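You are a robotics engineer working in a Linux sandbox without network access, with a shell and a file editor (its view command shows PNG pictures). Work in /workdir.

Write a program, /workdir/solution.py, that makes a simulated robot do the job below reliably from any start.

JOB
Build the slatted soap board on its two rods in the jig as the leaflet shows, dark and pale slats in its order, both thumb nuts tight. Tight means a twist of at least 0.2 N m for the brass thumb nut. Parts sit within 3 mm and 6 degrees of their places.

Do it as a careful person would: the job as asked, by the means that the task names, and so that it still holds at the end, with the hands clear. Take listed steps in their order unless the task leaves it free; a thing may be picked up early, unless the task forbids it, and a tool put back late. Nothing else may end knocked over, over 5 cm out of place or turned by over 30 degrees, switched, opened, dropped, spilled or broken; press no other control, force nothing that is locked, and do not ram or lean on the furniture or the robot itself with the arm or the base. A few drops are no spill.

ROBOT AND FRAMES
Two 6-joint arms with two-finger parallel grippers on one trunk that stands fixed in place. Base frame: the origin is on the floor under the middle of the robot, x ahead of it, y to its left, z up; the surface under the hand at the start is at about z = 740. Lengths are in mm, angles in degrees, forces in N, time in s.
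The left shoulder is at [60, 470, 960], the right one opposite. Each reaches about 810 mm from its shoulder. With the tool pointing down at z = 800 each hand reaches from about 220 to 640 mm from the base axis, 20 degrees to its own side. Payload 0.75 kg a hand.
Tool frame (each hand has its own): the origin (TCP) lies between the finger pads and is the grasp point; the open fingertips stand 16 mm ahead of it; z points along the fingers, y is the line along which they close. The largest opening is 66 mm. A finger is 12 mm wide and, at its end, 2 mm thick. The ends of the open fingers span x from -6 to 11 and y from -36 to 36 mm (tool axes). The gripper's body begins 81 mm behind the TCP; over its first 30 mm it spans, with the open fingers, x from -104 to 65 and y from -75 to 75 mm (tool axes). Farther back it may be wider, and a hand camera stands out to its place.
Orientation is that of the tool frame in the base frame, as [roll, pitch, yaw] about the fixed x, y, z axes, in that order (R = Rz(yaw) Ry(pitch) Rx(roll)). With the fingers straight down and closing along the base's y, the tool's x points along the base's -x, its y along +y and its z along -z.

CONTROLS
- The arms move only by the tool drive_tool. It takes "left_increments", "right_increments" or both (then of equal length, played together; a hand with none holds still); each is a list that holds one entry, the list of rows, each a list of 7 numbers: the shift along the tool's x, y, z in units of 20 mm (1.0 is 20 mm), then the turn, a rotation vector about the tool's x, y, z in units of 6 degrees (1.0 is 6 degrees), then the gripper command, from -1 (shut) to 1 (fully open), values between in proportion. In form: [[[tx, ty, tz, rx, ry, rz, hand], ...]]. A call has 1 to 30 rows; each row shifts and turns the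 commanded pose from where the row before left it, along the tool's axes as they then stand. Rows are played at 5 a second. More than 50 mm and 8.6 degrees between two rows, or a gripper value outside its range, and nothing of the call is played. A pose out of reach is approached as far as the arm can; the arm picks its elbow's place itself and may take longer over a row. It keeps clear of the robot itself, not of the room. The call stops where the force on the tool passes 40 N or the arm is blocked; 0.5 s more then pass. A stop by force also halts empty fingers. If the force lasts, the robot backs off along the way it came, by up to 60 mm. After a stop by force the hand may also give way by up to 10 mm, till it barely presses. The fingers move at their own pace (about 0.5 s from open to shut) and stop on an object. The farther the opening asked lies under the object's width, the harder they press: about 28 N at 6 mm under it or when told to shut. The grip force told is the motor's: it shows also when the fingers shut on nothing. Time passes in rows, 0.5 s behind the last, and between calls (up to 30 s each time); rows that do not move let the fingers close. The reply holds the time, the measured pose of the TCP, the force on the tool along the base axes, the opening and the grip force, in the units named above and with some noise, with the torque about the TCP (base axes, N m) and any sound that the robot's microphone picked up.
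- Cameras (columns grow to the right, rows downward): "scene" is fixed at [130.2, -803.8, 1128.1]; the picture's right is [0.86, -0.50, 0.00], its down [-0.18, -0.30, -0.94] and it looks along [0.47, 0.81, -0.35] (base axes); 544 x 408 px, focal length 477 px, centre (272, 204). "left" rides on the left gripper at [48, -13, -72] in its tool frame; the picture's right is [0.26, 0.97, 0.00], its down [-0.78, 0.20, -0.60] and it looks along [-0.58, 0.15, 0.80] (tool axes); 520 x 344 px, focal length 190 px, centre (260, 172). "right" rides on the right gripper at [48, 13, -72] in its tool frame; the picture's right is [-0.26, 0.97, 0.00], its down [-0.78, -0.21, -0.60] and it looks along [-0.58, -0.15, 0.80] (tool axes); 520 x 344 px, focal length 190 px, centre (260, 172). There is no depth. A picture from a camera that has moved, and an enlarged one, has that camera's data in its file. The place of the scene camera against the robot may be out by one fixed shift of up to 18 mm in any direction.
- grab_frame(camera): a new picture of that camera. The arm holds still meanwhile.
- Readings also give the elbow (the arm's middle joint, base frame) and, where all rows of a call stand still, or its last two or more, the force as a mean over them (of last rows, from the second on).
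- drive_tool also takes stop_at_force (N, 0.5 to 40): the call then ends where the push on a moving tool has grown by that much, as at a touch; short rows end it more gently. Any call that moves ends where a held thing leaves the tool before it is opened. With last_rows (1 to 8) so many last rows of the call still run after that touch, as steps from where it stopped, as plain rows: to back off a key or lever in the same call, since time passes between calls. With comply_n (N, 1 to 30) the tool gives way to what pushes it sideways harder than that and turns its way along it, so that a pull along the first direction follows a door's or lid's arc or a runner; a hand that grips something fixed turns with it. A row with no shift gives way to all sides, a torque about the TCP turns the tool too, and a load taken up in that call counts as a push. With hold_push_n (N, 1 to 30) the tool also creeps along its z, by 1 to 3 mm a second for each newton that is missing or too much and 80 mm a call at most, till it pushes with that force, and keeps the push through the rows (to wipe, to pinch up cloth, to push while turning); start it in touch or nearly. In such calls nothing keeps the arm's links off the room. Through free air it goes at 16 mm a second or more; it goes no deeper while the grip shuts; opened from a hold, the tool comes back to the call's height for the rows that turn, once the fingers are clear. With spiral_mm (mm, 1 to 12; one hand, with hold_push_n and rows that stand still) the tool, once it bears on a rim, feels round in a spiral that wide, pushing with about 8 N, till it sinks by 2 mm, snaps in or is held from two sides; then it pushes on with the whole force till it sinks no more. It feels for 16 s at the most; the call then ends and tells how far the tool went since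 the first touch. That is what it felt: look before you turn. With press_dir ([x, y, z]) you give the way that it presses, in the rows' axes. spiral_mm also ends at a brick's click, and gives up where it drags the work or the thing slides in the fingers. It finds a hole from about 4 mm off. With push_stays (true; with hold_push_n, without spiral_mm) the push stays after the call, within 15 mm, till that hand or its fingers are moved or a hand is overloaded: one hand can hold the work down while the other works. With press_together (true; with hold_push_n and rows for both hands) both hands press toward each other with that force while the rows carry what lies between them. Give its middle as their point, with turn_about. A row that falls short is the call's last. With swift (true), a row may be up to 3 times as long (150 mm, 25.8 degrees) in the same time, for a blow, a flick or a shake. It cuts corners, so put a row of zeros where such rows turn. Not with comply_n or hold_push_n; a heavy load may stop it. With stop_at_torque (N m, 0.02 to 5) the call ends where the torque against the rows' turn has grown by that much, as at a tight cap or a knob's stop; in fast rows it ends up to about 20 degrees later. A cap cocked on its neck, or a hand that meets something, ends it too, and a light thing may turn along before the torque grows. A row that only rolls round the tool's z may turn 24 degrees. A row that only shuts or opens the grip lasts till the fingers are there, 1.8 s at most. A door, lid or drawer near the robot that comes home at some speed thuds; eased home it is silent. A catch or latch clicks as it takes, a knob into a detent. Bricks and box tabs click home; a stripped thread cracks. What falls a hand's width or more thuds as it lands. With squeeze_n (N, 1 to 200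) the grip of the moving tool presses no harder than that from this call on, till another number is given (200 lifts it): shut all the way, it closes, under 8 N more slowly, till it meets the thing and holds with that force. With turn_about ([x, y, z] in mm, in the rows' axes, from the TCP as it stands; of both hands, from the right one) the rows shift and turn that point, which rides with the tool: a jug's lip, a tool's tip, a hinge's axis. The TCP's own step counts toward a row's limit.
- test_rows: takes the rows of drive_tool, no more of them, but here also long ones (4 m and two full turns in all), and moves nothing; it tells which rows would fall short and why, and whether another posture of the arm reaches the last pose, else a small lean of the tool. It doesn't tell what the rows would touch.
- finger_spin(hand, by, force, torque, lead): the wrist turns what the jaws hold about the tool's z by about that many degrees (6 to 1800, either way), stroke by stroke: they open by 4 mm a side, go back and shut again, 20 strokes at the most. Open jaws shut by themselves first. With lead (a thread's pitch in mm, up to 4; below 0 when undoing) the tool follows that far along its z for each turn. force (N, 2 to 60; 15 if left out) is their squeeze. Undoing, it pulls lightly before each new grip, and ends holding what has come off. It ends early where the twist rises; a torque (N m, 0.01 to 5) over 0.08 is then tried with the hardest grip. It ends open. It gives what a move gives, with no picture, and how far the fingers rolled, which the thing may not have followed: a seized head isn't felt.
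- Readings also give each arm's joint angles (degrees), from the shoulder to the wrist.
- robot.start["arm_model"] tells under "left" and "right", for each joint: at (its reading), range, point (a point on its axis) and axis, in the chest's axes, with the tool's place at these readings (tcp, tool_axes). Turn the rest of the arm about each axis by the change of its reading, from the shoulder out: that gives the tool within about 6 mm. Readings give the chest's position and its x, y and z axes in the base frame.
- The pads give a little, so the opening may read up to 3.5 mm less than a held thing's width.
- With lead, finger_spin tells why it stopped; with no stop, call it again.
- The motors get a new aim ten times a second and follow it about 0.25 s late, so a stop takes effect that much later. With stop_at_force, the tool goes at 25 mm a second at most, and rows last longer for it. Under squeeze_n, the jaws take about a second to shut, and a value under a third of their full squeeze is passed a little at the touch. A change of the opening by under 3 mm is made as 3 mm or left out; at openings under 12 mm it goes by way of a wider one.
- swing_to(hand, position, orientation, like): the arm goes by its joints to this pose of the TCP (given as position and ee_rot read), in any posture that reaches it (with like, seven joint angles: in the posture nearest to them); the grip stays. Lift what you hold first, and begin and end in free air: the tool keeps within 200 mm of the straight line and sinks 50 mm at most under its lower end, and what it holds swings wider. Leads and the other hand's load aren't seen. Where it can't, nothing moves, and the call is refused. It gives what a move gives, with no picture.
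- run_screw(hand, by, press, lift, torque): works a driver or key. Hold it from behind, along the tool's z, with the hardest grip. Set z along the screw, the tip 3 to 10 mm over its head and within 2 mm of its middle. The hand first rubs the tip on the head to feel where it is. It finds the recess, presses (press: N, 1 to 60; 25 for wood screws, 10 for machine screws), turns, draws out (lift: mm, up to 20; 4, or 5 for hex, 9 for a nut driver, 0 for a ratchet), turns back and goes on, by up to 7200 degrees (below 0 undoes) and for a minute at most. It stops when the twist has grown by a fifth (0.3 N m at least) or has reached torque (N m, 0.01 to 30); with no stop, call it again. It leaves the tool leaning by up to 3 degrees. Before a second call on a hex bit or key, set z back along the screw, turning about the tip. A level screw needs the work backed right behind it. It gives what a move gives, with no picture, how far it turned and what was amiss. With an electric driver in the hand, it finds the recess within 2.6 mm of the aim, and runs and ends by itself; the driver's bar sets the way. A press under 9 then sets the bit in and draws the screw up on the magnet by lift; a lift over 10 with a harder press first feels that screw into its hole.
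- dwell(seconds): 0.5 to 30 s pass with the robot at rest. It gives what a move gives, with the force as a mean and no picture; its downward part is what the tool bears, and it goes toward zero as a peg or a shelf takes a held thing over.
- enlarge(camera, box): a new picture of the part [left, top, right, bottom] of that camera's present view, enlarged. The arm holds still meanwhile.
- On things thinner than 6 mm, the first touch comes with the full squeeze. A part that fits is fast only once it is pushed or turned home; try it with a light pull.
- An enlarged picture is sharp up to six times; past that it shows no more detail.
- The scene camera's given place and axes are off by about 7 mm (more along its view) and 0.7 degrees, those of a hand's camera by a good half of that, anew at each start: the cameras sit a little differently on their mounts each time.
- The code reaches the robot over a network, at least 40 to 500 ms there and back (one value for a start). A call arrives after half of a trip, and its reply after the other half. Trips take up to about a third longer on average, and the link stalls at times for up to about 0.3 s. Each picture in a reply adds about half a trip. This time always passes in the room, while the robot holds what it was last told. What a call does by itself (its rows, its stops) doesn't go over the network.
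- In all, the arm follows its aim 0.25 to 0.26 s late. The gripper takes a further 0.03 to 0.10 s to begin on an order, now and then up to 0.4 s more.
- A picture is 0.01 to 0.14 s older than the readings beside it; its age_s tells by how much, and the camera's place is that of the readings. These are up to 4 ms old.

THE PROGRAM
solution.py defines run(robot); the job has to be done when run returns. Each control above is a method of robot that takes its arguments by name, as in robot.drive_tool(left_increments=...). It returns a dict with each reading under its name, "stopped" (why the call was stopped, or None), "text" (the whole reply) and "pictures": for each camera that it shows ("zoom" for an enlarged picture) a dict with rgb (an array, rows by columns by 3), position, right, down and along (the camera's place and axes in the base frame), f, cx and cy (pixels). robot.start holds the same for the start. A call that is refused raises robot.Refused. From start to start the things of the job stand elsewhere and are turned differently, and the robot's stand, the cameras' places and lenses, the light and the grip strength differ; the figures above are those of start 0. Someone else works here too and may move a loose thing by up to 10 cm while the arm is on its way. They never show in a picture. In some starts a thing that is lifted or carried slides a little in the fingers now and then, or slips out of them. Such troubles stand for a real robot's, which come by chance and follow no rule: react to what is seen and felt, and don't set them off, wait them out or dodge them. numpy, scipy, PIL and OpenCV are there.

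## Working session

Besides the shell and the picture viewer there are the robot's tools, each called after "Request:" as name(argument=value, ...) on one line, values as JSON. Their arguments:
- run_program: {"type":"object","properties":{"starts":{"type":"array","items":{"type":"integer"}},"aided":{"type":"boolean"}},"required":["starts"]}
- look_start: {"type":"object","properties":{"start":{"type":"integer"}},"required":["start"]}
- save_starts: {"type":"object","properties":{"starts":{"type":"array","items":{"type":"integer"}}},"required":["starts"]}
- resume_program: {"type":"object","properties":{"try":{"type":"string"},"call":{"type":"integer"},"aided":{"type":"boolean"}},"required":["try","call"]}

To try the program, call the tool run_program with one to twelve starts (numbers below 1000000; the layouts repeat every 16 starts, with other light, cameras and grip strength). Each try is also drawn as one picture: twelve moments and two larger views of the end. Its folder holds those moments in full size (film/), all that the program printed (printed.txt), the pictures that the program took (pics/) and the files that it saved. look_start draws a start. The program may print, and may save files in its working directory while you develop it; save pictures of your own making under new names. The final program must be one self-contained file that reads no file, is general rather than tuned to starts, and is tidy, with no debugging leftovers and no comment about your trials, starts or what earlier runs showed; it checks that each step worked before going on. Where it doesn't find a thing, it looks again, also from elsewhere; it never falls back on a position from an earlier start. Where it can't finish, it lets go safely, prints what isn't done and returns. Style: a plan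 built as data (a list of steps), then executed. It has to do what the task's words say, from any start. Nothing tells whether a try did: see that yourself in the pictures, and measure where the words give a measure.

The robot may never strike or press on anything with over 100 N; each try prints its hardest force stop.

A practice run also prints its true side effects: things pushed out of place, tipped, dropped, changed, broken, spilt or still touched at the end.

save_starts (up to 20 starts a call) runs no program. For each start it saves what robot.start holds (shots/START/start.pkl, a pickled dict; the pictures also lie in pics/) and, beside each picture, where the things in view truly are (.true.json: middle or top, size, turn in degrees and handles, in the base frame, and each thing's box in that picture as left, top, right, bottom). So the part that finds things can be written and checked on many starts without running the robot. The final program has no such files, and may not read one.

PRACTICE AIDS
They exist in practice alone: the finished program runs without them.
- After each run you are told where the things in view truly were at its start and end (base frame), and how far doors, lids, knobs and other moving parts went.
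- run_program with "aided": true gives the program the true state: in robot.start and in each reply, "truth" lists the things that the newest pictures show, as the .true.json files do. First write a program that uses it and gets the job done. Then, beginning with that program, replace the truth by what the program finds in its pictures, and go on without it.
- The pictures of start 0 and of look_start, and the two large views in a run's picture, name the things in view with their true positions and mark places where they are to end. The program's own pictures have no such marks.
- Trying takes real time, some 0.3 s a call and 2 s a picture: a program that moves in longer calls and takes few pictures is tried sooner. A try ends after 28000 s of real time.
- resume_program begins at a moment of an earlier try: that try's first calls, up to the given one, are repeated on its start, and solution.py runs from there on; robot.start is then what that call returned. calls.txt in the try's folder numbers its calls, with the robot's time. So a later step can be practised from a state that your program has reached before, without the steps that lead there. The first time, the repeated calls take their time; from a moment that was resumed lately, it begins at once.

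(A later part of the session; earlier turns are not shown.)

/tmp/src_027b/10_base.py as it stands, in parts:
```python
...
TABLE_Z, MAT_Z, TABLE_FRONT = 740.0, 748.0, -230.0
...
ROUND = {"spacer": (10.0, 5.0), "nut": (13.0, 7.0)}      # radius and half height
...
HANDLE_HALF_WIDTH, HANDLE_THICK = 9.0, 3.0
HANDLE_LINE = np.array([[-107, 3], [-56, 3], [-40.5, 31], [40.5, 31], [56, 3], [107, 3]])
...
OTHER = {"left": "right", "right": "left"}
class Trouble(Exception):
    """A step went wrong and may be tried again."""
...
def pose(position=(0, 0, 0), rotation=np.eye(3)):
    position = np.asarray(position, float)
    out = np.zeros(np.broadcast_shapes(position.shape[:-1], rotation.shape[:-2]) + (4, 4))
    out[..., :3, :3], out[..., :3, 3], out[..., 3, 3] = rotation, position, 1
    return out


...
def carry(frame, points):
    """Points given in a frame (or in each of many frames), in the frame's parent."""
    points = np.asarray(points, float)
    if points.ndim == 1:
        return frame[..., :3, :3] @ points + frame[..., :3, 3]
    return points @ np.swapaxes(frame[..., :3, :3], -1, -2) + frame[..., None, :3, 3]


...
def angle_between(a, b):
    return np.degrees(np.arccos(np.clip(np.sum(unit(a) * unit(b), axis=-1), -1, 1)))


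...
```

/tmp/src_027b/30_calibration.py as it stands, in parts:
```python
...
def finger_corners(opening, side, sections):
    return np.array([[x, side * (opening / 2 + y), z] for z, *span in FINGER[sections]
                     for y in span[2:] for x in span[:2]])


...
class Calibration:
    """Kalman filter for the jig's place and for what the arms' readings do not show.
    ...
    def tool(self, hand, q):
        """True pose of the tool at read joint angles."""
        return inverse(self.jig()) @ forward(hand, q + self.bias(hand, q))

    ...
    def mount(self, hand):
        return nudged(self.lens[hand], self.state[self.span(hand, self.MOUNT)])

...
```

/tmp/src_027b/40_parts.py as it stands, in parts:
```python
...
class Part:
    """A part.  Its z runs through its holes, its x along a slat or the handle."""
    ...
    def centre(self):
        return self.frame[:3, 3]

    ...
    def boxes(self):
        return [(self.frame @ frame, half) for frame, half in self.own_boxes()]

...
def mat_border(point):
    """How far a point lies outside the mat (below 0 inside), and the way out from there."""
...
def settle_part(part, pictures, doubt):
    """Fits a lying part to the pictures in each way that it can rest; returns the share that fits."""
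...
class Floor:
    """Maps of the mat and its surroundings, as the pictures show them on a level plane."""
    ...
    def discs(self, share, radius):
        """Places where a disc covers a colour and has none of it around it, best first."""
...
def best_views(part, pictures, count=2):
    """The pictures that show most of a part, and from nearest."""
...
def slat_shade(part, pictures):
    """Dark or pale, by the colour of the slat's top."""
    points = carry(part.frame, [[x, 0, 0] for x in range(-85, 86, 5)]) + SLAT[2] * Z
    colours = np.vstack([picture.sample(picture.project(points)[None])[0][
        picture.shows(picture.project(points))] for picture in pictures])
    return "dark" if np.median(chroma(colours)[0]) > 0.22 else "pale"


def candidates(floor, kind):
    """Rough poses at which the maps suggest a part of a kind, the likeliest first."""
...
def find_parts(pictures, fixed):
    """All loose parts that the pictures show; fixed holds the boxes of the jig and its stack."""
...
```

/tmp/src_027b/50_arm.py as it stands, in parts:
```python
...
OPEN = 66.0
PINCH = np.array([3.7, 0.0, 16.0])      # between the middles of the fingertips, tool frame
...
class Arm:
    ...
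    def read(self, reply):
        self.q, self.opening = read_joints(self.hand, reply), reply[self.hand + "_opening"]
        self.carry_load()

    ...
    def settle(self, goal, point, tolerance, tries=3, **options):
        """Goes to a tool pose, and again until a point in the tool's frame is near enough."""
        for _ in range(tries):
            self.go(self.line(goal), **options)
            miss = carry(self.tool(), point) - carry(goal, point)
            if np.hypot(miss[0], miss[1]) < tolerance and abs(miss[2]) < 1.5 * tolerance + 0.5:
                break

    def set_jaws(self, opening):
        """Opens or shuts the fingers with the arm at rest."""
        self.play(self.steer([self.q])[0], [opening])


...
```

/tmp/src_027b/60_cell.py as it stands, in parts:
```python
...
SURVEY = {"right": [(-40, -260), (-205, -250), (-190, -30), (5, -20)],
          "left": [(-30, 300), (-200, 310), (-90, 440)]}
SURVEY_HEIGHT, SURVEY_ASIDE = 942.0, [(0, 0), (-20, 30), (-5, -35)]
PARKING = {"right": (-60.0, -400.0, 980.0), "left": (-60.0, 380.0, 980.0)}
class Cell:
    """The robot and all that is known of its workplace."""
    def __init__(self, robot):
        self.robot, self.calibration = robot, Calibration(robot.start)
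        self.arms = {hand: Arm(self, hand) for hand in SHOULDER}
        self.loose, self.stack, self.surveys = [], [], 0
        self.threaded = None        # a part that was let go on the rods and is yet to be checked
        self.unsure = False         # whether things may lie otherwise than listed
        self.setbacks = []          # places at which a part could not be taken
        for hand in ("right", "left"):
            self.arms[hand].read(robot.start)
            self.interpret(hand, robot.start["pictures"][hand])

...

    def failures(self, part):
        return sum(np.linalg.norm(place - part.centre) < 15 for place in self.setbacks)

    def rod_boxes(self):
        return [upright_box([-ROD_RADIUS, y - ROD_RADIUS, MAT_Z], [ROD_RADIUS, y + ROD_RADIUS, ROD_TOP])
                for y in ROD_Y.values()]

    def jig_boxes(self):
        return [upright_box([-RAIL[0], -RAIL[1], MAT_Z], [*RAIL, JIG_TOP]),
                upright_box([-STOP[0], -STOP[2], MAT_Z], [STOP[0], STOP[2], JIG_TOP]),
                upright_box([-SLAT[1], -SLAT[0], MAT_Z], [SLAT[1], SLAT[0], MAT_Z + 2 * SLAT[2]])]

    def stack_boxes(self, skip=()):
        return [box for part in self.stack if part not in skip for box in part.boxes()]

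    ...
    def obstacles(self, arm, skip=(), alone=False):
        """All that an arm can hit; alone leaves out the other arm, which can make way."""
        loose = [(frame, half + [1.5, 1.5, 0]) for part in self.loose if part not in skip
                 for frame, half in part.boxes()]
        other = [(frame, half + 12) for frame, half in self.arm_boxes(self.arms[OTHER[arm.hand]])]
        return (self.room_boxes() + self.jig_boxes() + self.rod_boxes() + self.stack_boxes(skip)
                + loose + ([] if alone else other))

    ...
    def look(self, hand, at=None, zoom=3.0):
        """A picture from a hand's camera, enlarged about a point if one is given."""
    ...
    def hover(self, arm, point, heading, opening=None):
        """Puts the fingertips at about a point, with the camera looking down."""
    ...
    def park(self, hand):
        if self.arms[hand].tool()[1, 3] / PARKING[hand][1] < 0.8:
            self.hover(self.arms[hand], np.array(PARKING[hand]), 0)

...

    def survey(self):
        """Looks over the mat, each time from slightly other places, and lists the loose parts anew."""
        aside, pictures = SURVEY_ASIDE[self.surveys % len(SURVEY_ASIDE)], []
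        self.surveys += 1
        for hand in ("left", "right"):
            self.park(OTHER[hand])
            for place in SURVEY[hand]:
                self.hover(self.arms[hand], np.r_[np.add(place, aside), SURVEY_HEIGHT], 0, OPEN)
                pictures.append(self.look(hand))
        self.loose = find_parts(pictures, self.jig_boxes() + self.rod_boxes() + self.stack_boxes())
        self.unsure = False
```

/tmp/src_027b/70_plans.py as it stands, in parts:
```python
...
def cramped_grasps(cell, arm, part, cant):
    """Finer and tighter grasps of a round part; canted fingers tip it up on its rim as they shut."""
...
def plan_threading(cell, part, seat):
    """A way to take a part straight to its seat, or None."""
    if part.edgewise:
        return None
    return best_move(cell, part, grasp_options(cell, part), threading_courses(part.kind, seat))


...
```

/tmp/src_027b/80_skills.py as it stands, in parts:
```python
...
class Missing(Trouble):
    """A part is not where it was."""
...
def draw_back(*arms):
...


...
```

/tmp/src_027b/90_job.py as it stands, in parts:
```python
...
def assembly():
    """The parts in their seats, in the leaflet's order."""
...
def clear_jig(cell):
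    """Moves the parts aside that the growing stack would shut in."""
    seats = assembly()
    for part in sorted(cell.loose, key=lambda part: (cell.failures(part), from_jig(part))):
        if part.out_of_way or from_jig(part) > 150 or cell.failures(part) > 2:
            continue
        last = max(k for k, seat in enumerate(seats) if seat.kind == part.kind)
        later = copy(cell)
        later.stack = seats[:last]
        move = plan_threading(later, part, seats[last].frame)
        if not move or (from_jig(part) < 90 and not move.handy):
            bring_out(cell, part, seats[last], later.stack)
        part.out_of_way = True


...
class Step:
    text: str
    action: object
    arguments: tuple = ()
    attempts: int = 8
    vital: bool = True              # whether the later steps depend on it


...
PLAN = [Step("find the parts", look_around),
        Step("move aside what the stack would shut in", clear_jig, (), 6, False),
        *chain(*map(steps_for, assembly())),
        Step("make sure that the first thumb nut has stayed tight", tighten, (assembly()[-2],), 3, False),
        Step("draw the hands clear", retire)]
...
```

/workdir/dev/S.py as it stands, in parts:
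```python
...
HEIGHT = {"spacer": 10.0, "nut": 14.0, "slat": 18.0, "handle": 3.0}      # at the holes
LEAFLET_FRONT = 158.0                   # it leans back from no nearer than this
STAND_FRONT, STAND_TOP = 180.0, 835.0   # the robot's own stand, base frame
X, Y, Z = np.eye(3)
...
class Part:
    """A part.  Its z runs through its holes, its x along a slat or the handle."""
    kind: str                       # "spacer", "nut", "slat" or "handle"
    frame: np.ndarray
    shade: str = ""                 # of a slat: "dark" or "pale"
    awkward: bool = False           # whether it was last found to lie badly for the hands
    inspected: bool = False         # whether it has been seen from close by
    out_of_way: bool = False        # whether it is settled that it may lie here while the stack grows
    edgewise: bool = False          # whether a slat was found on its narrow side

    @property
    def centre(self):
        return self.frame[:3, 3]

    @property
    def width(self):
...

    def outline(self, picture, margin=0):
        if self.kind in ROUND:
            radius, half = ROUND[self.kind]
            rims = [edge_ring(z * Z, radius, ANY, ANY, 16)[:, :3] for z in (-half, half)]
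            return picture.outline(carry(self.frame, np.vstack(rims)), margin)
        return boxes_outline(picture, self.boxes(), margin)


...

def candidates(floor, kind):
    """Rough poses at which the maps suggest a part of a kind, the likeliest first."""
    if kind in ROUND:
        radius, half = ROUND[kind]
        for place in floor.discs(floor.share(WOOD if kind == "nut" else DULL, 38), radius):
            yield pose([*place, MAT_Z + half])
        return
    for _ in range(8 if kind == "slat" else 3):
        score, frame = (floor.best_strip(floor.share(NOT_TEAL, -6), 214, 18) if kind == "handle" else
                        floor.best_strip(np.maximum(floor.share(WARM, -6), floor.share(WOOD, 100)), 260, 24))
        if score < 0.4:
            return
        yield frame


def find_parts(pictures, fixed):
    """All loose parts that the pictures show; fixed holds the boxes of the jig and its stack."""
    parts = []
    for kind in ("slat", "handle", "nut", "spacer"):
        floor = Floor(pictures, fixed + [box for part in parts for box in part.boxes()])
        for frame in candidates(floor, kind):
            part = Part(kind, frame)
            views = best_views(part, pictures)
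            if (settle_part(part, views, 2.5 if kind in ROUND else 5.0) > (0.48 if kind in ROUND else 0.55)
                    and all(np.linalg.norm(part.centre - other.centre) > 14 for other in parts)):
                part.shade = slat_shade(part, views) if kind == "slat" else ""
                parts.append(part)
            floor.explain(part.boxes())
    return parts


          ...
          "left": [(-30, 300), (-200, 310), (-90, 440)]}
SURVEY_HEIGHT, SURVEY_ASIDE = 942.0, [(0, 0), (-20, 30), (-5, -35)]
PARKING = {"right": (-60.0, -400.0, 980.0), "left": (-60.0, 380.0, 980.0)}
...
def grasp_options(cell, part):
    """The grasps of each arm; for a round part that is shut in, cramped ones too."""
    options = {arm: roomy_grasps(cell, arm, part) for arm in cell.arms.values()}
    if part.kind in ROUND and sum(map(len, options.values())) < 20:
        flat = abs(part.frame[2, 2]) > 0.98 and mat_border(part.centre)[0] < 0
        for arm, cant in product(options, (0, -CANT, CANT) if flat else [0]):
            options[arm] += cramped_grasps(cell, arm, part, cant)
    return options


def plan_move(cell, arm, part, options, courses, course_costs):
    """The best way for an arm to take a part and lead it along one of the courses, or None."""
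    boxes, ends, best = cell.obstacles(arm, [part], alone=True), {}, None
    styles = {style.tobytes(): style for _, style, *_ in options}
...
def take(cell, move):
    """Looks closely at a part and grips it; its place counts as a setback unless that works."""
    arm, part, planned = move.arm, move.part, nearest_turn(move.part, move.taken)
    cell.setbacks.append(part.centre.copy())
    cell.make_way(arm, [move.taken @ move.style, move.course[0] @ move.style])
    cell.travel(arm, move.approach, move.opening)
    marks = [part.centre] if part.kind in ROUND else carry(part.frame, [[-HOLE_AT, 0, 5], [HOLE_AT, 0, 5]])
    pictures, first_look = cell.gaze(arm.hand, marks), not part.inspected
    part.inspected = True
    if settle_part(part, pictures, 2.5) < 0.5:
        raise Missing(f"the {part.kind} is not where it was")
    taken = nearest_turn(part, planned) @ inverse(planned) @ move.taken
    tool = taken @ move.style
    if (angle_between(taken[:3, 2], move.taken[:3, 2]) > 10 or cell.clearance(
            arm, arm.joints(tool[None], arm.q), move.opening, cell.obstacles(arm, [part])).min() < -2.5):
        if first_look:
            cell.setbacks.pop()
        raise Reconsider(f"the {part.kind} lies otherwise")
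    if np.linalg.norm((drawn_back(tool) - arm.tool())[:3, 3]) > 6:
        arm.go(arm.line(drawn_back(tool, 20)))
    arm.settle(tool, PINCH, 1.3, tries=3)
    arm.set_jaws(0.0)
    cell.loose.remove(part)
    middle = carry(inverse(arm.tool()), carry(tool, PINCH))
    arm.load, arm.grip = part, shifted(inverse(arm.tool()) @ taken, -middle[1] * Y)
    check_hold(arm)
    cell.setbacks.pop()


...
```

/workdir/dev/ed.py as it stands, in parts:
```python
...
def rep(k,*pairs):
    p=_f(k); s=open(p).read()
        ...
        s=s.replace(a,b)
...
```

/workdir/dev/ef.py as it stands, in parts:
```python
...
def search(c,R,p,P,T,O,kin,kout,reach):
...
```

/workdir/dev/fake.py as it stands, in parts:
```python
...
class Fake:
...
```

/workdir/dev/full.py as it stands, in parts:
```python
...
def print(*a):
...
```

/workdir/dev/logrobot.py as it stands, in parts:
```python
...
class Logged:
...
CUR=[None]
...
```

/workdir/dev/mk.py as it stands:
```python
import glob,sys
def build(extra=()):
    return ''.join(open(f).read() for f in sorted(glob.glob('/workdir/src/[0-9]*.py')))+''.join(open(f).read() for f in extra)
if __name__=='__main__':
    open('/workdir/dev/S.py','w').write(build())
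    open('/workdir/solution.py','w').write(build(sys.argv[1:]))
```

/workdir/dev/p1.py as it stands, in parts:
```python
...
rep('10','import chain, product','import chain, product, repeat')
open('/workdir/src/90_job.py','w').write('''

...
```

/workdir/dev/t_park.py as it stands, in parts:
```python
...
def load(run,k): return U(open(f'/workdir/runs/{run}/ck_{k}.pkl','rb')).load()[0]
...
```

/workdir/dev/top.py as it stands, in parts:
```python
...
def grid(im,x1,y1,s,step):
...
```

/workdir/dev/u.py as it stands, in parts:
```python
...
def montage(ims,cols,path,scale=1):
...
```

```bash
cd /workdir/dev; grep -B9 -A2 "!! put" ../runs/027_start2011/log.txt | cut -c1-230; grep -B7 -A2 "!! put" ../runs/027_start2015/log.txt | cut -c1-230
```

```text
234 #136   grip spacer 1.00 [-0.   0.   0.1] [ 0.2 -0.1 -0. ] holes [[0.5, -0.1, -5.9]]
240 #141   rests spacer True 0.85 [[-0.5, 0.7, -0.1]]
CK 6 call 141
240 #141 STEP 6 put a spacer on the left rod at 799 mm
240 #141 take spacer left [-88.  56. 753.] tilt 46 cost 0.6
245 #142   swing right [ 25.   2. 108. 100.  10.  81.] [ 25.   1. 108. 103. -10.  78.]
253 #145   swing left [ -56.   39.   70.  -73.   10. -123.] [ -56.   39.   71.  -76.  -10. -122.]
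257 #149   close fit spacer 0.90 [-89.1  55.9 753.4] lean 0
263 #152   settle 3 [ 5.1 -2.4 10.1]
264 #153 !! put a spacer on the left rod at 799 mm: the spacer is not between the fingers
284 #169 survey [4, 1, 2, 7] [('slp', -30, 347, 758), ('sld', -61, 428, 756), ('sld', -30, 239, 757), ('sld', -30, 185, 757), ('ha', -132, 5, 749), ('nu', 36, -312, 756), ('nu', -114, -234, 754), ('sp', -187, -220, 753), ('sp', 43
284 #169 take spacer right [-202.  -28.  749.] tilt 54 cost 4.1
--
432 #262   settle 3 [ 0.6 -1.2 -0.3]
434 #264   grip spacer 0.98 [-0.  -0.   0.2] [0.1 0.2 0. ] holes [[1.0, 0.7, -5.6]]
440 #269   rests spacer True 0.88 [[-0.6, 0.6, 0.3]]
CK 10 call 269
440 #269 STEP 10 put a dark slat on both rods at 841 mm
440 #269 take slat left [-30. 239. 757.] tilt 20 cost 1.3
443 #270   swing right [ 38.  19.  90.  80.  10. 106.] [ 37.  18.  92.  82. -10. 105.]
450 #273   swing left [ -32.    4.  129.  -95.   10. -105.] [ -33.    4.  129.  -97.  -10. -103.]
453 #277   close fit slat 0.00 [-30.1 239.1 757. ] lean 0
453 #277 !! put a dark slat on both rods at 841 mm: the slat is not where it was
471 #291 survey [3, 1, 2, 5] [('sld', -61, 428, 756), ('slp', -30, 347, 758), ('sld', -69, 312, 757), ('ha', -132, 5, 748), ('nu', 36, -312, 755), ('nu', -114, -234, 754), ('sp', 42, -357, 753), ('sp', -91, 47, 753), ('sp', 111, -
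471 #291 take slat left [-69. 312. 757.] tilt 8 cost 2.4
--
664 #422   pin right [0.2 0.2]
664 #422   grip spacer 0.94 [-1.3  0.   1.9] [ 0.1  8.4 -0. ] holes [[0.1, -23.5, 14.1]]
668 #424   settle 2 [ 0.8 -0.3  0.7]
669 #426   grip spacer 0.95 [-0.1 -0.   0.2] [-0.   0.3  0. ] holes [[0.7, -0.4, -9.5]]
674 #431   rests spacer True 0.78 [[-0.3, 0.8, -0.3]]
CK 15 call 431
674 #431 STEP 15 put a spacer on the left rod at 883 mm
674 #431 take spacer right [-213. -375.  745.] tilt 42 cost 0.3
682 #435   close fit spacer 0.16 [-210.3 -378.   745. ] lean 0
682 #435 !! put a spacer on the left rod at 883 mm: the spacer is not where it was
684 #436   swing left [-20.  -9. 125. -88.  10. -96.] [-21.  -8. 124. -89. -10. -95.]
698 #444   swing right [ 29.  11. 119.  99.  10.  50.] [ 30.  10. 119. 102. -10.  50.]
710 #453 survey [1, 1, 2, 1] [('sld', -61, 428, 756), ('ha', -132, 5, 749), ('nu', 36, -312, 755), ('nu', -114, -235, 754), ('sp', -91, 47, 754)]
710 #453 take spacer left [-91.  47. 754.] tilt 42 cost 0.3
720 #457   close fit spacer 0.93 [-90.7  47.7 753.4] lean 0
725 #460   settle 3 [ 6.1 -1.2  9.5]
726 #461 !! put a spacer on the left rod at 883 mm: the spacer is not between the fingers
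747 #477 survey [1, 1, 2, 2] [('sld', -61, 428, 756), ('ha', -133, 5, 749), ('nu', 36, -312, 755), ('nu', -114, -234, 754), ('sp', -106, 47, 753), ('sp', -213, -317, 750)]
747 #477 take spacer right [-213. -317.  750.] tilt 42 cost 0.5
754 #478   swing right [ 42.  21.  95.  72. -10.  53.] [42. 20. 96. 71. 10. 50.]
759 #482   close fit spacer 0.31 [-217.7 -320.3  749.8] lean 87
759 #482 !! put a spacer on the left rod at 883 mm: the spacer is not where it was
764 #483   swing right [ 26.  -2. 132.  84.  10.  43.] [ 26.  -2. 131.  84. -10.  47.]
786 #499 survey [1, 1, 2, 2] [('sld', -61, 428, 756), ('ha', -132, 6, 749), ('nu', 36, -312, 755), ('nu', -114, -234, 754), ('sp', -106, 47, 754), ('sp', -211, -369, 750)]
472 #312   grip slat 0.93 [0.1 0.7 0.4] [ 0.1 -0.1  0.4] holes [[-0.3, 0.3, -4.2], [0.7, 0.3, -4.6]]
478 #315   led [0.6 0.3 2.1] planned 2 open 23.1 [array([  0.2, 108.5,  -4.7]), array([   1.5, -113.5,   13.3])]
481 #321   rests slat True 1.00 [[-0.3, 0.4, 1.7], [-0.5, 0.4, 0.7]]
CK 14 call 321
481 #321 STEP 14 put a spacer on the right rod at 883 mm
481 #321 take spacer right [ 112. -382.  750.] tilt 38 cost 0.2
490 #324   close fit spacer 0.55 [ 114.  -381.5  749.2] lean 32
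490 #324 !! put a spacer on the right rod at 883 mm: the spacer lies otherwise
490 #324 take spacer right [ 114. -382.  749.] tilt 38 cost 0.3
494 #325   swing left [-36.   7.  98. -99.  10. -76.] [ -35.    6.   99. -103.  -10.  -73.]
500 #330   close fit spacer 0.94 [ 114.5 -383.6  744.2] lean 0
500 #330 !! put a spacer on the right rod at 883 mm: the spacer lies otherwise
500 #330 take spacer right [142. -94. 749.] tilt 66 cost 7.2
508 #333   close fit spacer 0.82 [141.5 -94.6 749.5] lean 90
508 #333 !! put a spacer on the right rod at 883 mm: the spacer lies otherwise
508 #333 take spacer right [141. -95. 750.] tilt 62 cost 6.3
512 #336   close fit spacer 0.81 [141.3 -94.5 749.5] lean 90
--
559 #368   close fit spacer 0.98 [ 114.8 -383.4  744.8] lean 0
561 #369   settle 1 [0.1 0.  1.3]
562 #370   held 18.9 [0.3 0.2 0.6]
562 #370   shift to [-85. 130. 755.]
567 #371   swing right [ 39.  31.  79.  91.  10. -89.] [ 41.  31.  79.  93. -10. -89.]
571 #375   grip spacer 0.81 [-0.7  0.2  0.1] [ 0.1 -0.   0. ] holes [[-83.1, 35.7, -134.7]]
577 #380   close fit spacer 0.40 [-83.  132.3 752.8] lean 1
577 #380 !! put a spacer on the left rod at 883 mm: the spacer did not stay where it was laid
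582 #381   swing right [  42.   14.  108.   45.  -10. -102.] [  41.   13.  109.   41.   10. -101.]
604 #397 survey [1, 1, 2, 1] [('sld', 66, 396, 757), ('ha', -120, 0, 748), ('nu', 97, -266, 755), ('nu', -173, -179, 755), ('sp', -86, 131, 753)]
```

```bash
cd /workdir/dev; cat t_time.py | head -30; for r in 027_start2007 027_start2011 027_start2013 027_start2015; do ls -l --time-style=full-iso ../runs/$r/{start.pkl,ck_0.pkl,ck_10.pkl,ck_18.pkl,ck_19.pkl,ck_20.pkl,ck_21.pkl,ck_22.pkl,log.txt,film.png} 2>/dev/null | awk '{print substr($7,1,8), $9}' | tr '\n' ' ' | sed "s#../runs/$r/##g"; echo; done; cat dry.py; cat fake.py | head -80
```

```text
import os,re,sys,pickle,numpy as np,time
for run in ('022_start1010','022_start1012','025_start1016','025_start1017','026_start0','026_start6','026_start1019'):
    d='../runs/'+run; L=open(d+'/log.txt').read(); log=pickle.load(open(d+'/log.pkl','rb'))[0]
    cks=[(int(a),int(b)) for a,b in re.findall(r'CK (\d+) call (\d+)',L)]
    out=[]
    for (k,n),(k2,n2) in zip(cks,cks[1:]):
        dt=os.path.getmtime(f'{d}/ck_{k2}.pkl')-os.path.getmtime(f'{d}/ck_{k}.pkl')
        ts=[r.get('time_s') for _,_,r in log[max(n-1,0):n2] if r.get('time_s') is not None]
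        pics=sum(nm in('grab_frame','enlarge') for nm,_,_ in log[n:n2])
        if ts: out.append('%d:%.0f/%.0f/%d'%(k,dt,ts[-1]-ts[0],pics))
    print(run,time.strftime('%H:%M',time.gmtime(os.path.getmtime(d+'/ck_0.pkl'))),time.strftime('%H:%M',time.gmtime(os.path.getmtime(d+'/log.pkl'))),' '.join(out))
09:23:41 ck_0.pkl 09:42:03 ck_10.pkl 00:00:00 film.png 09:55:31 log.txt 09:23:41 start.pkl 
09:23:20 ck_0.pkl 09:42:45 ck_10.pkl 09:58:46 ck_18.pkl 10:00:14 ck_19.pkl 10:13:00 ck_20.pkl 10:14:46 ck_21.pkl 10:25:10 ck_22.pkl 00:00:00 film.png 10:27:13 log.txt 09:23:20 start.pkl 
09:23:46 ck_0.pkl 09:42:44 ck_10.pkl 10:10:39 ck_18.pkl 10:11:40 ck_19.pkl 10:24:23 ck_20.pkl 10:26:11 ck_21.pkl 10:38:16 ck_22.pkl 00:00:00 film.png 10:41:24 log.txt 09:23:46 start.pkl 
09:23:50 ck_0.pkl 09:39:08 ck_10.pkl 09:52:07 ck_18.pkl 09:52:53 ck_19.pkl 10:05:48 ck_20.pkl 10:08:50 ck_21.pkl 10:22:59 ck_22.pkl 00:00:00 film.png 10:25:25 log.txt 09:23:50 start.pkl 
import sys,importlib.util,os,time
from fake import *
sp=importlib.util.spec_from_file_location('sol','/workdir/solution.py'); m=importlib.util.module_from_spec(sp); sys.modules['sol']=m; sp.loader.exec_module(m)
import ov,tcal
def true_parts(n):
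    off=np.r_[np.add([528,-100],tcal.SHIFT[n%16]),0]; out=[]
    for t in ov.truth(n):
        k={'slat s':'spacer','brass ':'nut','steel ':'handle'}.get(t['name'][:6],'slat'); c=t['centre']-off-[0,0,15*(k=='handle')]
        if k in ROUND: o=mat_border(c)[1]; Rm=spin(2,np.degrees(np.arctan2(o[1],o[0])))@spin(1,t['tilt'])
        else: Rm=spin(2,t['yaw'])@spin(0,-t['tilt'])
        out.append(m.Part(k,pose(c,Rm),t['name'][:4] if k=='slat' else ''))
    return out
def with_nuts(n):
    P=true_parts(n); f=f'/workdir/runs/007_start{n%16}/log.pkl'
    P=[p for p in P if p.kind!='nut']+[m.Part('spacer',pose([x,y,753.])) for x,y in ((52,-79),(101,-104)) if n%16==6]
    if os.path.exists(f): return P+[m.Part(k,fr,sh) for k,sh,fr in pickle.load(open(f,'rb'))[1][0][1] if k=='nut']
    return P+[m.Part('nut',pose([x,y,755.])) for x,y in ((-20,-345),(70,-200))]
if __name__=='__main__':
  os.makedirs('/tmp/dry/%d'%os.getpid(),exist_ok=True); os.chdir('/tmp/dry/%d'%os.getpid()); tk=m.take; tw=m._tw; tt=m.turn_tight
  m.checkpoint=lambda *a:None
  ab=m.Calibration.absorb
  def absorb(self,picture,q,opening,landmarks,cover_up):
    if picture.rgb.std()>1 and picture.rgb[...,0].std()>1: return ab(self,picture,q,opening,landmarks,cover_up)
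    picture.tool=self.tool(picture.hand,q); picture.camera=picture.tool@self.mount(picture.hand); picture.q,picture.counts=q,None
  v0=m.Cell.view
  def view(self,hand): p=v0(self,hand); p.n=0; return p
  m.Calibration.absorb=absorb; m.find_tip=lambda *a:None
  for n in map(int,sys.argv[1:]):
    F=Fake(n); P=with_nuts(n); N=[0]; m.LOG.clear(); t0=time.time()
    def take(c,mv): F.width=mv.part.width-1; tk(c,mv)
    def twist(*a):
        N[0]+=1; return {k:.3*(N[0]>4) for k in tw(*a)}
    def turn_tight(*a): N[0]=0; tt(*a)
    m._tw=twist; m.turn_tight=turn_tight
    def tumbled(c,at,what):
        if at is None: return
        k='spacer' if what=='spacer' else 'slat'; f=at.copy()
        if what=='edge': f=m.resting_poses(m.Part(k,at),1)[0][0]@pose([0,0,3],spin(0,90))
        elif what=='across': f=shifted(at,-15*Z)@pose(rotation=spin(1,-5*np.sign(at[0,0])))
        else: f[2,3]=758
        P.append(m.Part(k,f,'dark'*(k=='slat'),edgewise=what=='edge'))
    def sp_(part,*a):
        if part.kind=='slat' and .3<abs(part.frame[2,1])<.8: part.frame=m.resting_poses(part,1)[0][0]; part.edgewise=False
        if part.kind=='spacer' and part.centre[2]>754: part.frame=m.resting_poses(part,1)[0][0] if abs(part.frame[2,2])>.5 else part.frame
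        return 1.
    m.TUMBLED=tumbled
    m.Cell.view=view; m.take=take; m.find_parts=lambda *a:P; m._sp=sp_; m._fp=lambda p,*a,**k:(p.frame,1.); m.run(F)
    os.rename('log.txt',f'../log{n}.txt'); print('start',n,'t',F.t,'cpu',time.time()-t0)
    for l in m.LOG:
        if 'TIGHT' in l or 'drag' in l or 'strokes' in l or 'lead_down' in l or '!!' in l or 'shift' in l or 'TUMB' in l or ('take slat' in l and 'TUMBLES' in dir(m)) or ('take' in l and not ' tilt 38 ' in l and ' spacer' in l): print('   ',l)
"""kinematic stand-in robot for dry runs: no physics, pictures are blank"""
import numpy as np,pickle
from S import *
class Fake:
    class Refused(Exception): pass
    def __init__(s,n):
        s.start=pickle.load(open(f'/workdir/shots/{n}/start.pkl','rb')); s.q={h:read_joints(h,s.start) for h in SHOULDER}; s.cmd={h:forward(h,s.q[h]) for h in s.q}; s.op={h:66. for h in s.q}; s.t=0
        s.lens={h:inverse(s.cmd[h])@Picture(s.start['pictures'][h]).told for h in s.q}; s.block=None
    def held(s,h): return s.width
    width=0
    def reply(s):
        r={'stopped':None,'time_s':round(s.t,1),'text':''}
        for h,q in s.q.items():
            T=forward(h,q); r[h+'_position']=T[:3,3]; r[h+'_ee_rot']=Rotation.from_matrix(T[:3,:3]).as_euler('xyz',degrees=True); r[h+'_opening']=s.op[h]; r[h+'_contact_force']=[0,0,0]; r[h+'_wrist_torque']=[0,0,0]; r[h+'_joint angles']=np.insert(q*JOINT_SIGN[h],2,0)
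        return r
    def step(s,h):
        c=backward(h,s.cmd[h],s.q[h]); assert np.isfinite(c).all(),'unreachable'
        mid=c+Arm.SAG*gravity_torque(h,c); F=Arm.FRICTION+Arm.LOADED*np.abs(gravity_torque(h,c)); s.q[h]=np.clip(s.q[h],mid-F,mid+F)
    def swing_to(s,hand,position,orientation,like):
        s.cmd[hand]=pose(position,Rotation.from_euler('xyz',orientation,degrees=True).as_matrix()); s.step(hand); s.t+=1.5; return s.reply()
    def drive_tool(s,**k):
        for h in s.q:
            for r in k.get(h+'_increments',[[]])[0]:
                r=np.array(r); s.cmd[h]=s.cmd[h]@pose(r[:3]*20,turn(r[3:6]*6)); s.step(h); s.t+=.2; s.op[h]=max((r[6]+1)*33,s.held(h))
        s.t+=.8; return s.reply()
    def grab_frame(s,camera):
        if camera=='scene': return {'pictures':{},'stopped':None}
        C=forward(camera,s.q[camera])@s.lens[camera]; d=dict(s.start['pictures'][camera]); s.t+=.5
        d.update(rgb=np.full_like(d['rgb'],128),position=C[:3,3],right=C[:3,0],down=C[:3,1],along=C[:3,2]); return {'pictures':{camera:d,'zoom':d},'stopped':None}
    def enlarge(s,camera,box): return s.grab_frame(camera)
```

```bash
cd /workdir/dev; cat ed.py; cat > /tmp/e.py <<'E'
import sys; sys.path.insert(0,'/workdir/dev')
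from ed import *
rep('10','''LEAFLET_FRONT = 158.0                   # it leans back from no nearer than this
''','''PART_COUNT = {"slat": 5, "spacer": 10, "handle": 1, "nut": 2}
LEAFLET_FRONT = 158.0                   # it leans back from no nearer than this
CLUTTER = np.array([170.0, -280.0])     # the leaflet and the soaps stand beyond this corner
''')
rep('40','''    inspected: bool = False         # whether it has been seen from close by
''','''    faint: bool = False             # whether it may be a shadow only
    inspected: bool = False         # whether it has been seen from close by
''','''    def outline(self, picture, margin=0):
        if self.kind in ROUND:''','''    def bulk(self):
        """Boxes that a hand keeps out of: the part with some air, and the room under the handle's bar."""
        bar, high = HANDLE_LINE[3]
        under = [(self.frame @ pose(high / 2 * Z), np.array([bar, HANDLE_HALF_WIDTH, high / 2]))]
        return [(frame, half + [1.5, 1.5, 0]) for frame, half in self.boxes() + under * (self.kind == "handle")]

    def outline(self, picture, margin=0):
        if self.kind in ROUND:''','''def candidates(floor, kind):
    """Rough poses at which the maps suggest a part of a kind, the likeliest first."""
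    if kind in ROUND:
        radius, half = ROUND[kind]
        for place in floor.discs(floor.share(WOOD if kind == "nut" else DULL, 38), radius):
            yield pose([*place, MAT_Z + half])
        return
''','''def candidates(floor, kind, margin):
    """Rough poses at which the maps suggest a part of a kind, the likeliest first.

    Round parts are sought up to a margin outside the mat.
    """
    if kind in ROUND:
        radius, half = ROUND[kind]
        for place in floor.discs(floor.share(WOOD if kind == "nut" else DULL, margin), radius):
            if np.any(place < CLUTTER):
                yield pose([*place, MAT_Z + half])
        return
''','''def find_parts(pictures, fixed):''','''def find_parts(pictures, fixed, margin):''','''        for frame in candidates(floor, kind):
            part = Part(kind, frame)
            views = best_views(part, pictures)
            if (settle_part(part, views, 2.5 if kind in ROUND else 5.0) > (0.48 if kind in ROUND else 0.55)
                    and all(np.linalg.norm(part.centre - other.centre) > 14 for other in parts)):
                part.shade = slat_shade(part, views) if kind == "slat" else ""
''','''        for frame in candidates(floor, kind, margin):
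            part = Part(kind, frame)
            views = best_views(part, pictures)
            share = settle_part(part, views, 2.5 if kind in ROUND else 5.0)
            if (share > (0.48 if kind in ROUND and mat_border(part.centre)[0] < 40 else 0.55)
                    and all(np.linalg.norm(part.centre - other.centre) > 14 for other in parts)):
                part.shade = slat_shade(part, views) if kind == "slat" else ""
                part.faint = kind == "spacer" and share < 0.65
''')
rep('60','''SURVEY_HEIGHT, SURVEY_ASIDE''','''OUTSKIRTS = [(-90, -440), (75, -330)]   # from where the right hand sees the table beside the mat
SURVEY_HEIGHT, SURVEY_ASIDE''','''        self.setbacks = []          # places at which a part could not be taken
''','''        self.setbacks = []          # where a part could not be taken, by which hand and from which way
''','''    def failures(self, part):
        return sum(np.linalg.norm(place - part.centre) < 15 for place in self.setbacks)
''','''    def failed_grasps(self, part):
        return [(hand, way) for place, hand, way in self.setbacks if np.linalg.norm(place - part.centre) < 15]

    def misgivings(self, part):
        return len(self.failed_grasps(part)) + 2 * part.faint

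    def lacks_parts(self):
        kinds = [part.kind for part in self.loose + self.stack if not part.faint]
        return any(kinds.count(kind) < count for kind, count in PART_COUNT.items())
''','''        loose = [(frame, half + [1.5, 1.5, 0]) for part in self.loose if part not in skip
                 for frame, half in part.boxes()]
''','''        loose = [box for part in self.loose if part not in skip for box in part.bulk()]
''')
s=open('/workdir/src/60_cell.py').read()
s=s[:s.index('    def survey(self):')]+'''    def look_from(self, hand, places):
        """Pictures from over the places, which are slightly other ones in each survey."""
        self.park(OTHER[hand])
        aside, pictures = SURVEY_ASIDE[self.surveys % len(SURVEY_ASIDE)], []
        for place in places:
            self.hover(self.arms[hand], np.r_[np.add(place, aside), SURVEY_HEIGHT], 0, OPEN)
            pictures.append(self.look(hand))
        return pictures

    def survey(self):
        """Lists the loose parts anew: those on the mat and, if some are lacking, those around it too."""
        fixed = self.jig_boxes() + self.rod_boxes() + self.stack_boxes()
        try:
            pictures = self.look_from("left", SURVEY["left"]) + self.look_from("right", SURVEY["right"])
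            self.loose, self.unsure = find_parts(pictures, fixed, 38), False
            if self.lacks_parts():
                self.loose = find_parts(pictures + self.look_from("right", OUTSKIRTS), fixed, 120)
        finally:
            self.surveys += 1
'''
open('/workdir/src/60_cell.py','w').write(s)
rep('70','''    """The grasps of each arm; for a round part that is shut in, cramped ones too."""
''','''    """The grasps of each arm; for a round part that is shut in, cramped ones too.

    Those that are like one that has failed cost more.
    """
''','''            options[arm] += cramped_grasps(cell, arm, part, cant)
    return options
''','''            options[arm] += cramped_grasps(cell, arm, part, cant)
    for hand, way in cell.failed_grasps(part):
        options[cell.arms[hand]] = [
            (frame, style, cost + 2 * (angle_between((frame @ style)[:3, 2], way) < 25), opening)
            for frame, style, cost, opening in options[cell.arms[hand]]]
    return options
''')
rep('80','''    cell.setbacks.append(part.centre.copy())
''','''    cell.setbacks.append((part.centre.copy(), arm.hand, (move.taken @ move.style)[:3, 2]))
''','''    part.inspected = True
    if settle_part(part, pictures, 2.5) < 0.5:
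        raise Missing(f"the {part.kind} is not where it was")
''','''    if settle_part(part, pictures, 2.5) < 0.5:
        raise Missing(f"the {part.kind} is not where it was")
    part.inspected, part.faint = True, False
''','''    arm.settle(tool, PINCH, 1.3, tries=3)
    arm.set_jaws(0.0)
''','''    arm.settle(tool, PINCH, 1.3, tries=3)
    if np.linalg.norm(carry(arm.tool(), PINCH) - carry(tool, PINCH)) > 7:
        draw_back(arm)
        raise Trouble(f"the {arm.hand} hand does not get down to the {part.kind}")
    arm.set_jaws(0.0)
''')
s=open('/workdir/src/90_job.py').read().replace('cell.failures','cell.misgivings').replace('attempts: int = 8','attempts: int = 10')
s=s.replace("cell.misgivings(part) > 2:","cell.misgivings(part) > 2:")
open('/workdir/src/90_job.py','w').write(s)
E
python3 /tmp/e.py; grep -n "failures\|setbacks" ../src/*; grep -n "settle" ../runs/02[257]_*/log.txt | awk '{print}' > /tmp/settles.txt; python3 - <<'E'
import re,glob,numpy as np
for f in sorted(glob.glob('/workdir/runs/02[2567]_*/log.txt')):
    L=open(f).read().split('\n')
    for a,b in zip(L,L[1:]):
        if 'settle' in a and ('held' in b or '!!' in b):
            v=np.array([float(x) for x in re.search(r'\[(.*)\]',a).group(1).split()])
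            if np.linalg.norm(v)>3: print(f[14:27],a,'|',b[:80])
E
```

```text
import glob
def _f(k): return glob.glob(f'/workdir/src/{k}*.py')[0]
def rep(k,*pairs):
    p=_f(k); s=open(p).read()
    for a,b in zip(pairs[::2],pairs[1::2]):
        if a not in s: print('NOT FOUND in',k,':',a[:70]); continue
        s=s.replace(a,b)
    open(p,'w').write(s)
def between(k,a,b,new):
    p=_f(k); s=open(p).read(); i=s.index(a); j=s.index(b,i+1) if b else len(s)
    open(p,'w').write(s[:i]+new+s[j:])
../src/60_cell.py:22:        self.setbacks = []          # where a part could not be taken, by which hand and from which way
../src/60_cell.py:43:        return [(hand, way) for place, hand, way in self.setbacks if np.linalg.norm(place - part.centre) < 15]
../src/80_skills.py:66:    cell.setbacks.append((part.centre.copy(), arm.hand, (move.taken @ move.style)[:3, 2]))
../src/80_skills.py:79:            cell.setbacks.pop()
../src/80_skills.py:92:    cell.setbacks.pop()
022_start1014 65 #30   settle 3 [1.2 0.3 5.6] | 67 #31   held 17.4 [ 0.   0.9 -0.7]
027_start2011 263 #152   settle 3 [ 5.1 -2.4 10.1] | 264 #153 !! put a spacer on the left rod at 799 mm: the spacer is not between th
027_start2011 725 #460   settle 3 [ 6.1 -1.2  9.5] | 726 #461 !! put a spacer on the left rod at 883 mm: the spacer is not between th
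027_start2013 242 #139   settle 3 [11.   0.6 13.5] | 244 #140 !! put a spacer on the right rod at 799 mm: the spacer is not between t
027_start2013 717 #427   settle 3 [ 9.8  1.4 13.9] | 718 #428 !! put a spacer on the right rod at 883 mm: the spacer is not between t
027_start2013 821 #490   settle 3 [ 8.8  2.2 14.7] | 822 #491 !! put a spacer on the left rod at 883 mm: the spacer is not between th
027_start2013 861 #514   settle 3 [ 8.7  1.2 13. ] | 862 #515 !! put a spacer on the left rod at 883 mm: the spacer is not between th
027_start2013 900 #538   settle 3 [ 8.6  2.4 13.9] | 901 #539 !! put a spacer on the left rod at 883 mm: the spacer is not between th
027_start2013 986 #584   settle 3 [ 9.5  2.4 13.7] | 987 #585 !! put a spacer on the left rod at 883 mm: the spacer is not between th
027_start2013 1027 #608   settle 3 [ 8.4  1.3 13.6] | 1028 #609 !! put a spacer on the left rod at 883 mm: the spacer is not between t
```

```bash
cd /workdir/dev; cat > /tmp/e.py <<'E'
import sys; sys.path.insert(0,'/workdir/dev')
from ed import *
rep('60','''        try:
            pictures = self.look_from("left", SURVEY["left"]) + self.look_from("right", SURVEY["right"])
            self.loose, self.unsure = find_parts(pictures, fixed, 38), False
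            if self.lacks_parts():
                self.loose = find_parts(pictures + self.look_from("right", OUTSKIRTS), fixed, 120)
        finally:
            self.surveys += 1
''','''        self.surveys += 1
        pictures = self.look_from("left", SURVEY["left"]) + self.look_from("right", SURVEY["right"])
        self.loose, self.unsure = find_parts(pictures, fixed, 38), False
        if self.lacks_parts():
            with suppress(Trouble):
                pictures += self.look_from("right", OUTSKIRTS)
            self.loose = find_parts(pictures, fixed, 120)
''','[(0, 0), (-20, 30), (-5, -35)]','[(-5, -35), (0, 0), (-20, 30)]')
E
python3 /tmp/e.py; python3 mk.py logrobot.py full.py; cat > t_cov.py <<'E'
from t_park import *
from fake import Fake
import u,cv2,os
os.chdir('/tmp'); np.set_printoptions(precision=1,suppress=True,linewidth=170)
ab=m.Calibration.absorb
def absorb(self,picture,q,opening,landmarks,cover_up):
    if picture.rgb.std()>1 and picture.rgb[...,0].std()>1: return ab(self,picture,q,opening,landmarks,cover_up)
    picture.tool=self.tool(picture.hand,q); picture.camera=picture.tool@self.mount(picture.hand); picture.q,picture.counts=q,None
    for side in (-1,1):
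        for k in range(3): picture.hidden|=picture.outline(m.carry(picture.tool,m.finger_corners(opening,side,[k,k+1])),2+5*k)
m.Calibration.absorb=absorb
ims=[]
for n in (0,1,4,6,8,10):
    F=m.Logged(Fake(n)); c=m.Cell(F); c.stack=m.assembly()[:13]
    for s in range(3):
        got=[]; m.find_parts=lambda p,f,margin:(got.append(p),[])[1]
        c.survey(); P=got[-1]
        fl=m.Floor(P,c.jig_boxes()+c.stack_boxes()); w=sum(v[3] for v in fl.views)
        im=np.dstack([np.clip(w*400,0,255)]*3).astype(np.uint8); im[w<0.03]=(255,0,0)
        lo=((m.MAT_LOW-fl.grid[0,0])/2).astype(int); hi=((m.MAT_HIGH-fl.grid[0,0])/2).astype(int)
        cv2.rectangle(im,tuple(lo[::-1].tolist()),tuple(hi[::-1].tolist()),(0,255,0),1)
        im=np.ascontiguousarray(im[::-1,::-1]); cv2.putText(im,f'{n} {s} {len(P)}',(4,16),0,.5,(255,255,0),1); ims.append(im)
u.montage(ims,3,'/workdir/dev/m.png')
E
python3 t_cov.py; cat > t_blk2.py <<'E'
from t_park import *
np.set_printoptions(precision=1,suppress=True,linewidth=170)
m.CUR[0]=type('R',(),dict(t=0,n=0))
for run,k,at in (('027_start2013',5,(-68,22)),('027_start2011',6,(-88,56))):
    c=load(run,k); seat=m.PLAN[k].arguments[0]
    for p in c.loose+c.stack: p.faint=False
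    c.setbacks=[]
    part=min(c.loose,key=lambda p:np.linalg.norm(p.centre[:2]-at))
    for rep in range(4):
        mv=m.plan_threading(c,part,seat.frame); T=mv.taken@mv.style
        print(run,mv.arm.hand,'cost %.1f'%mv.cost,T[:3,3],T[:3,2].round(2).tolist(),mv.handy,mv.opening)
        c.setbacks.append((part.centre.copy(),mv.arm.hand,T[:3,2]))
E
python3 t_blk2.py
```

```text
027_start2013 right cost 1.0 [-67.9  12.2 763.4] [0.0, 0.56, -0.83] True 34.0
027_start2013 right cost 1.6 [-76.3  21.8 764.3] [0.44, -0.0, -0.9] True 34.0
027_start2013 right cost 3.0 [-67.9  12.2 763.4] [0.0, 0.56, -0.83] True 34.0
027_start2013 right cost 3.6 [-76.3  21.8 764.3] [0.44, -0.0, -0.9] True 34.0
027_start2011 left cost 1.2 [-91.1  65.8 762.6] [0.16, -0.59, -0.79] True 34.0
027_start2011 left cost 1.6 [-96.6  53.9 764.1] [0.42, 0.12, -0.9] True 34.0
027_start2011 right cost 2.1 [-87.4  52.  767.1] [-0.16, 0.6, -0.79] False 34.0
027_start2011 left cost 2.6 [-87.2  57.3 767.4] [-0.31, -0.31, -0.9] False 34.0
```

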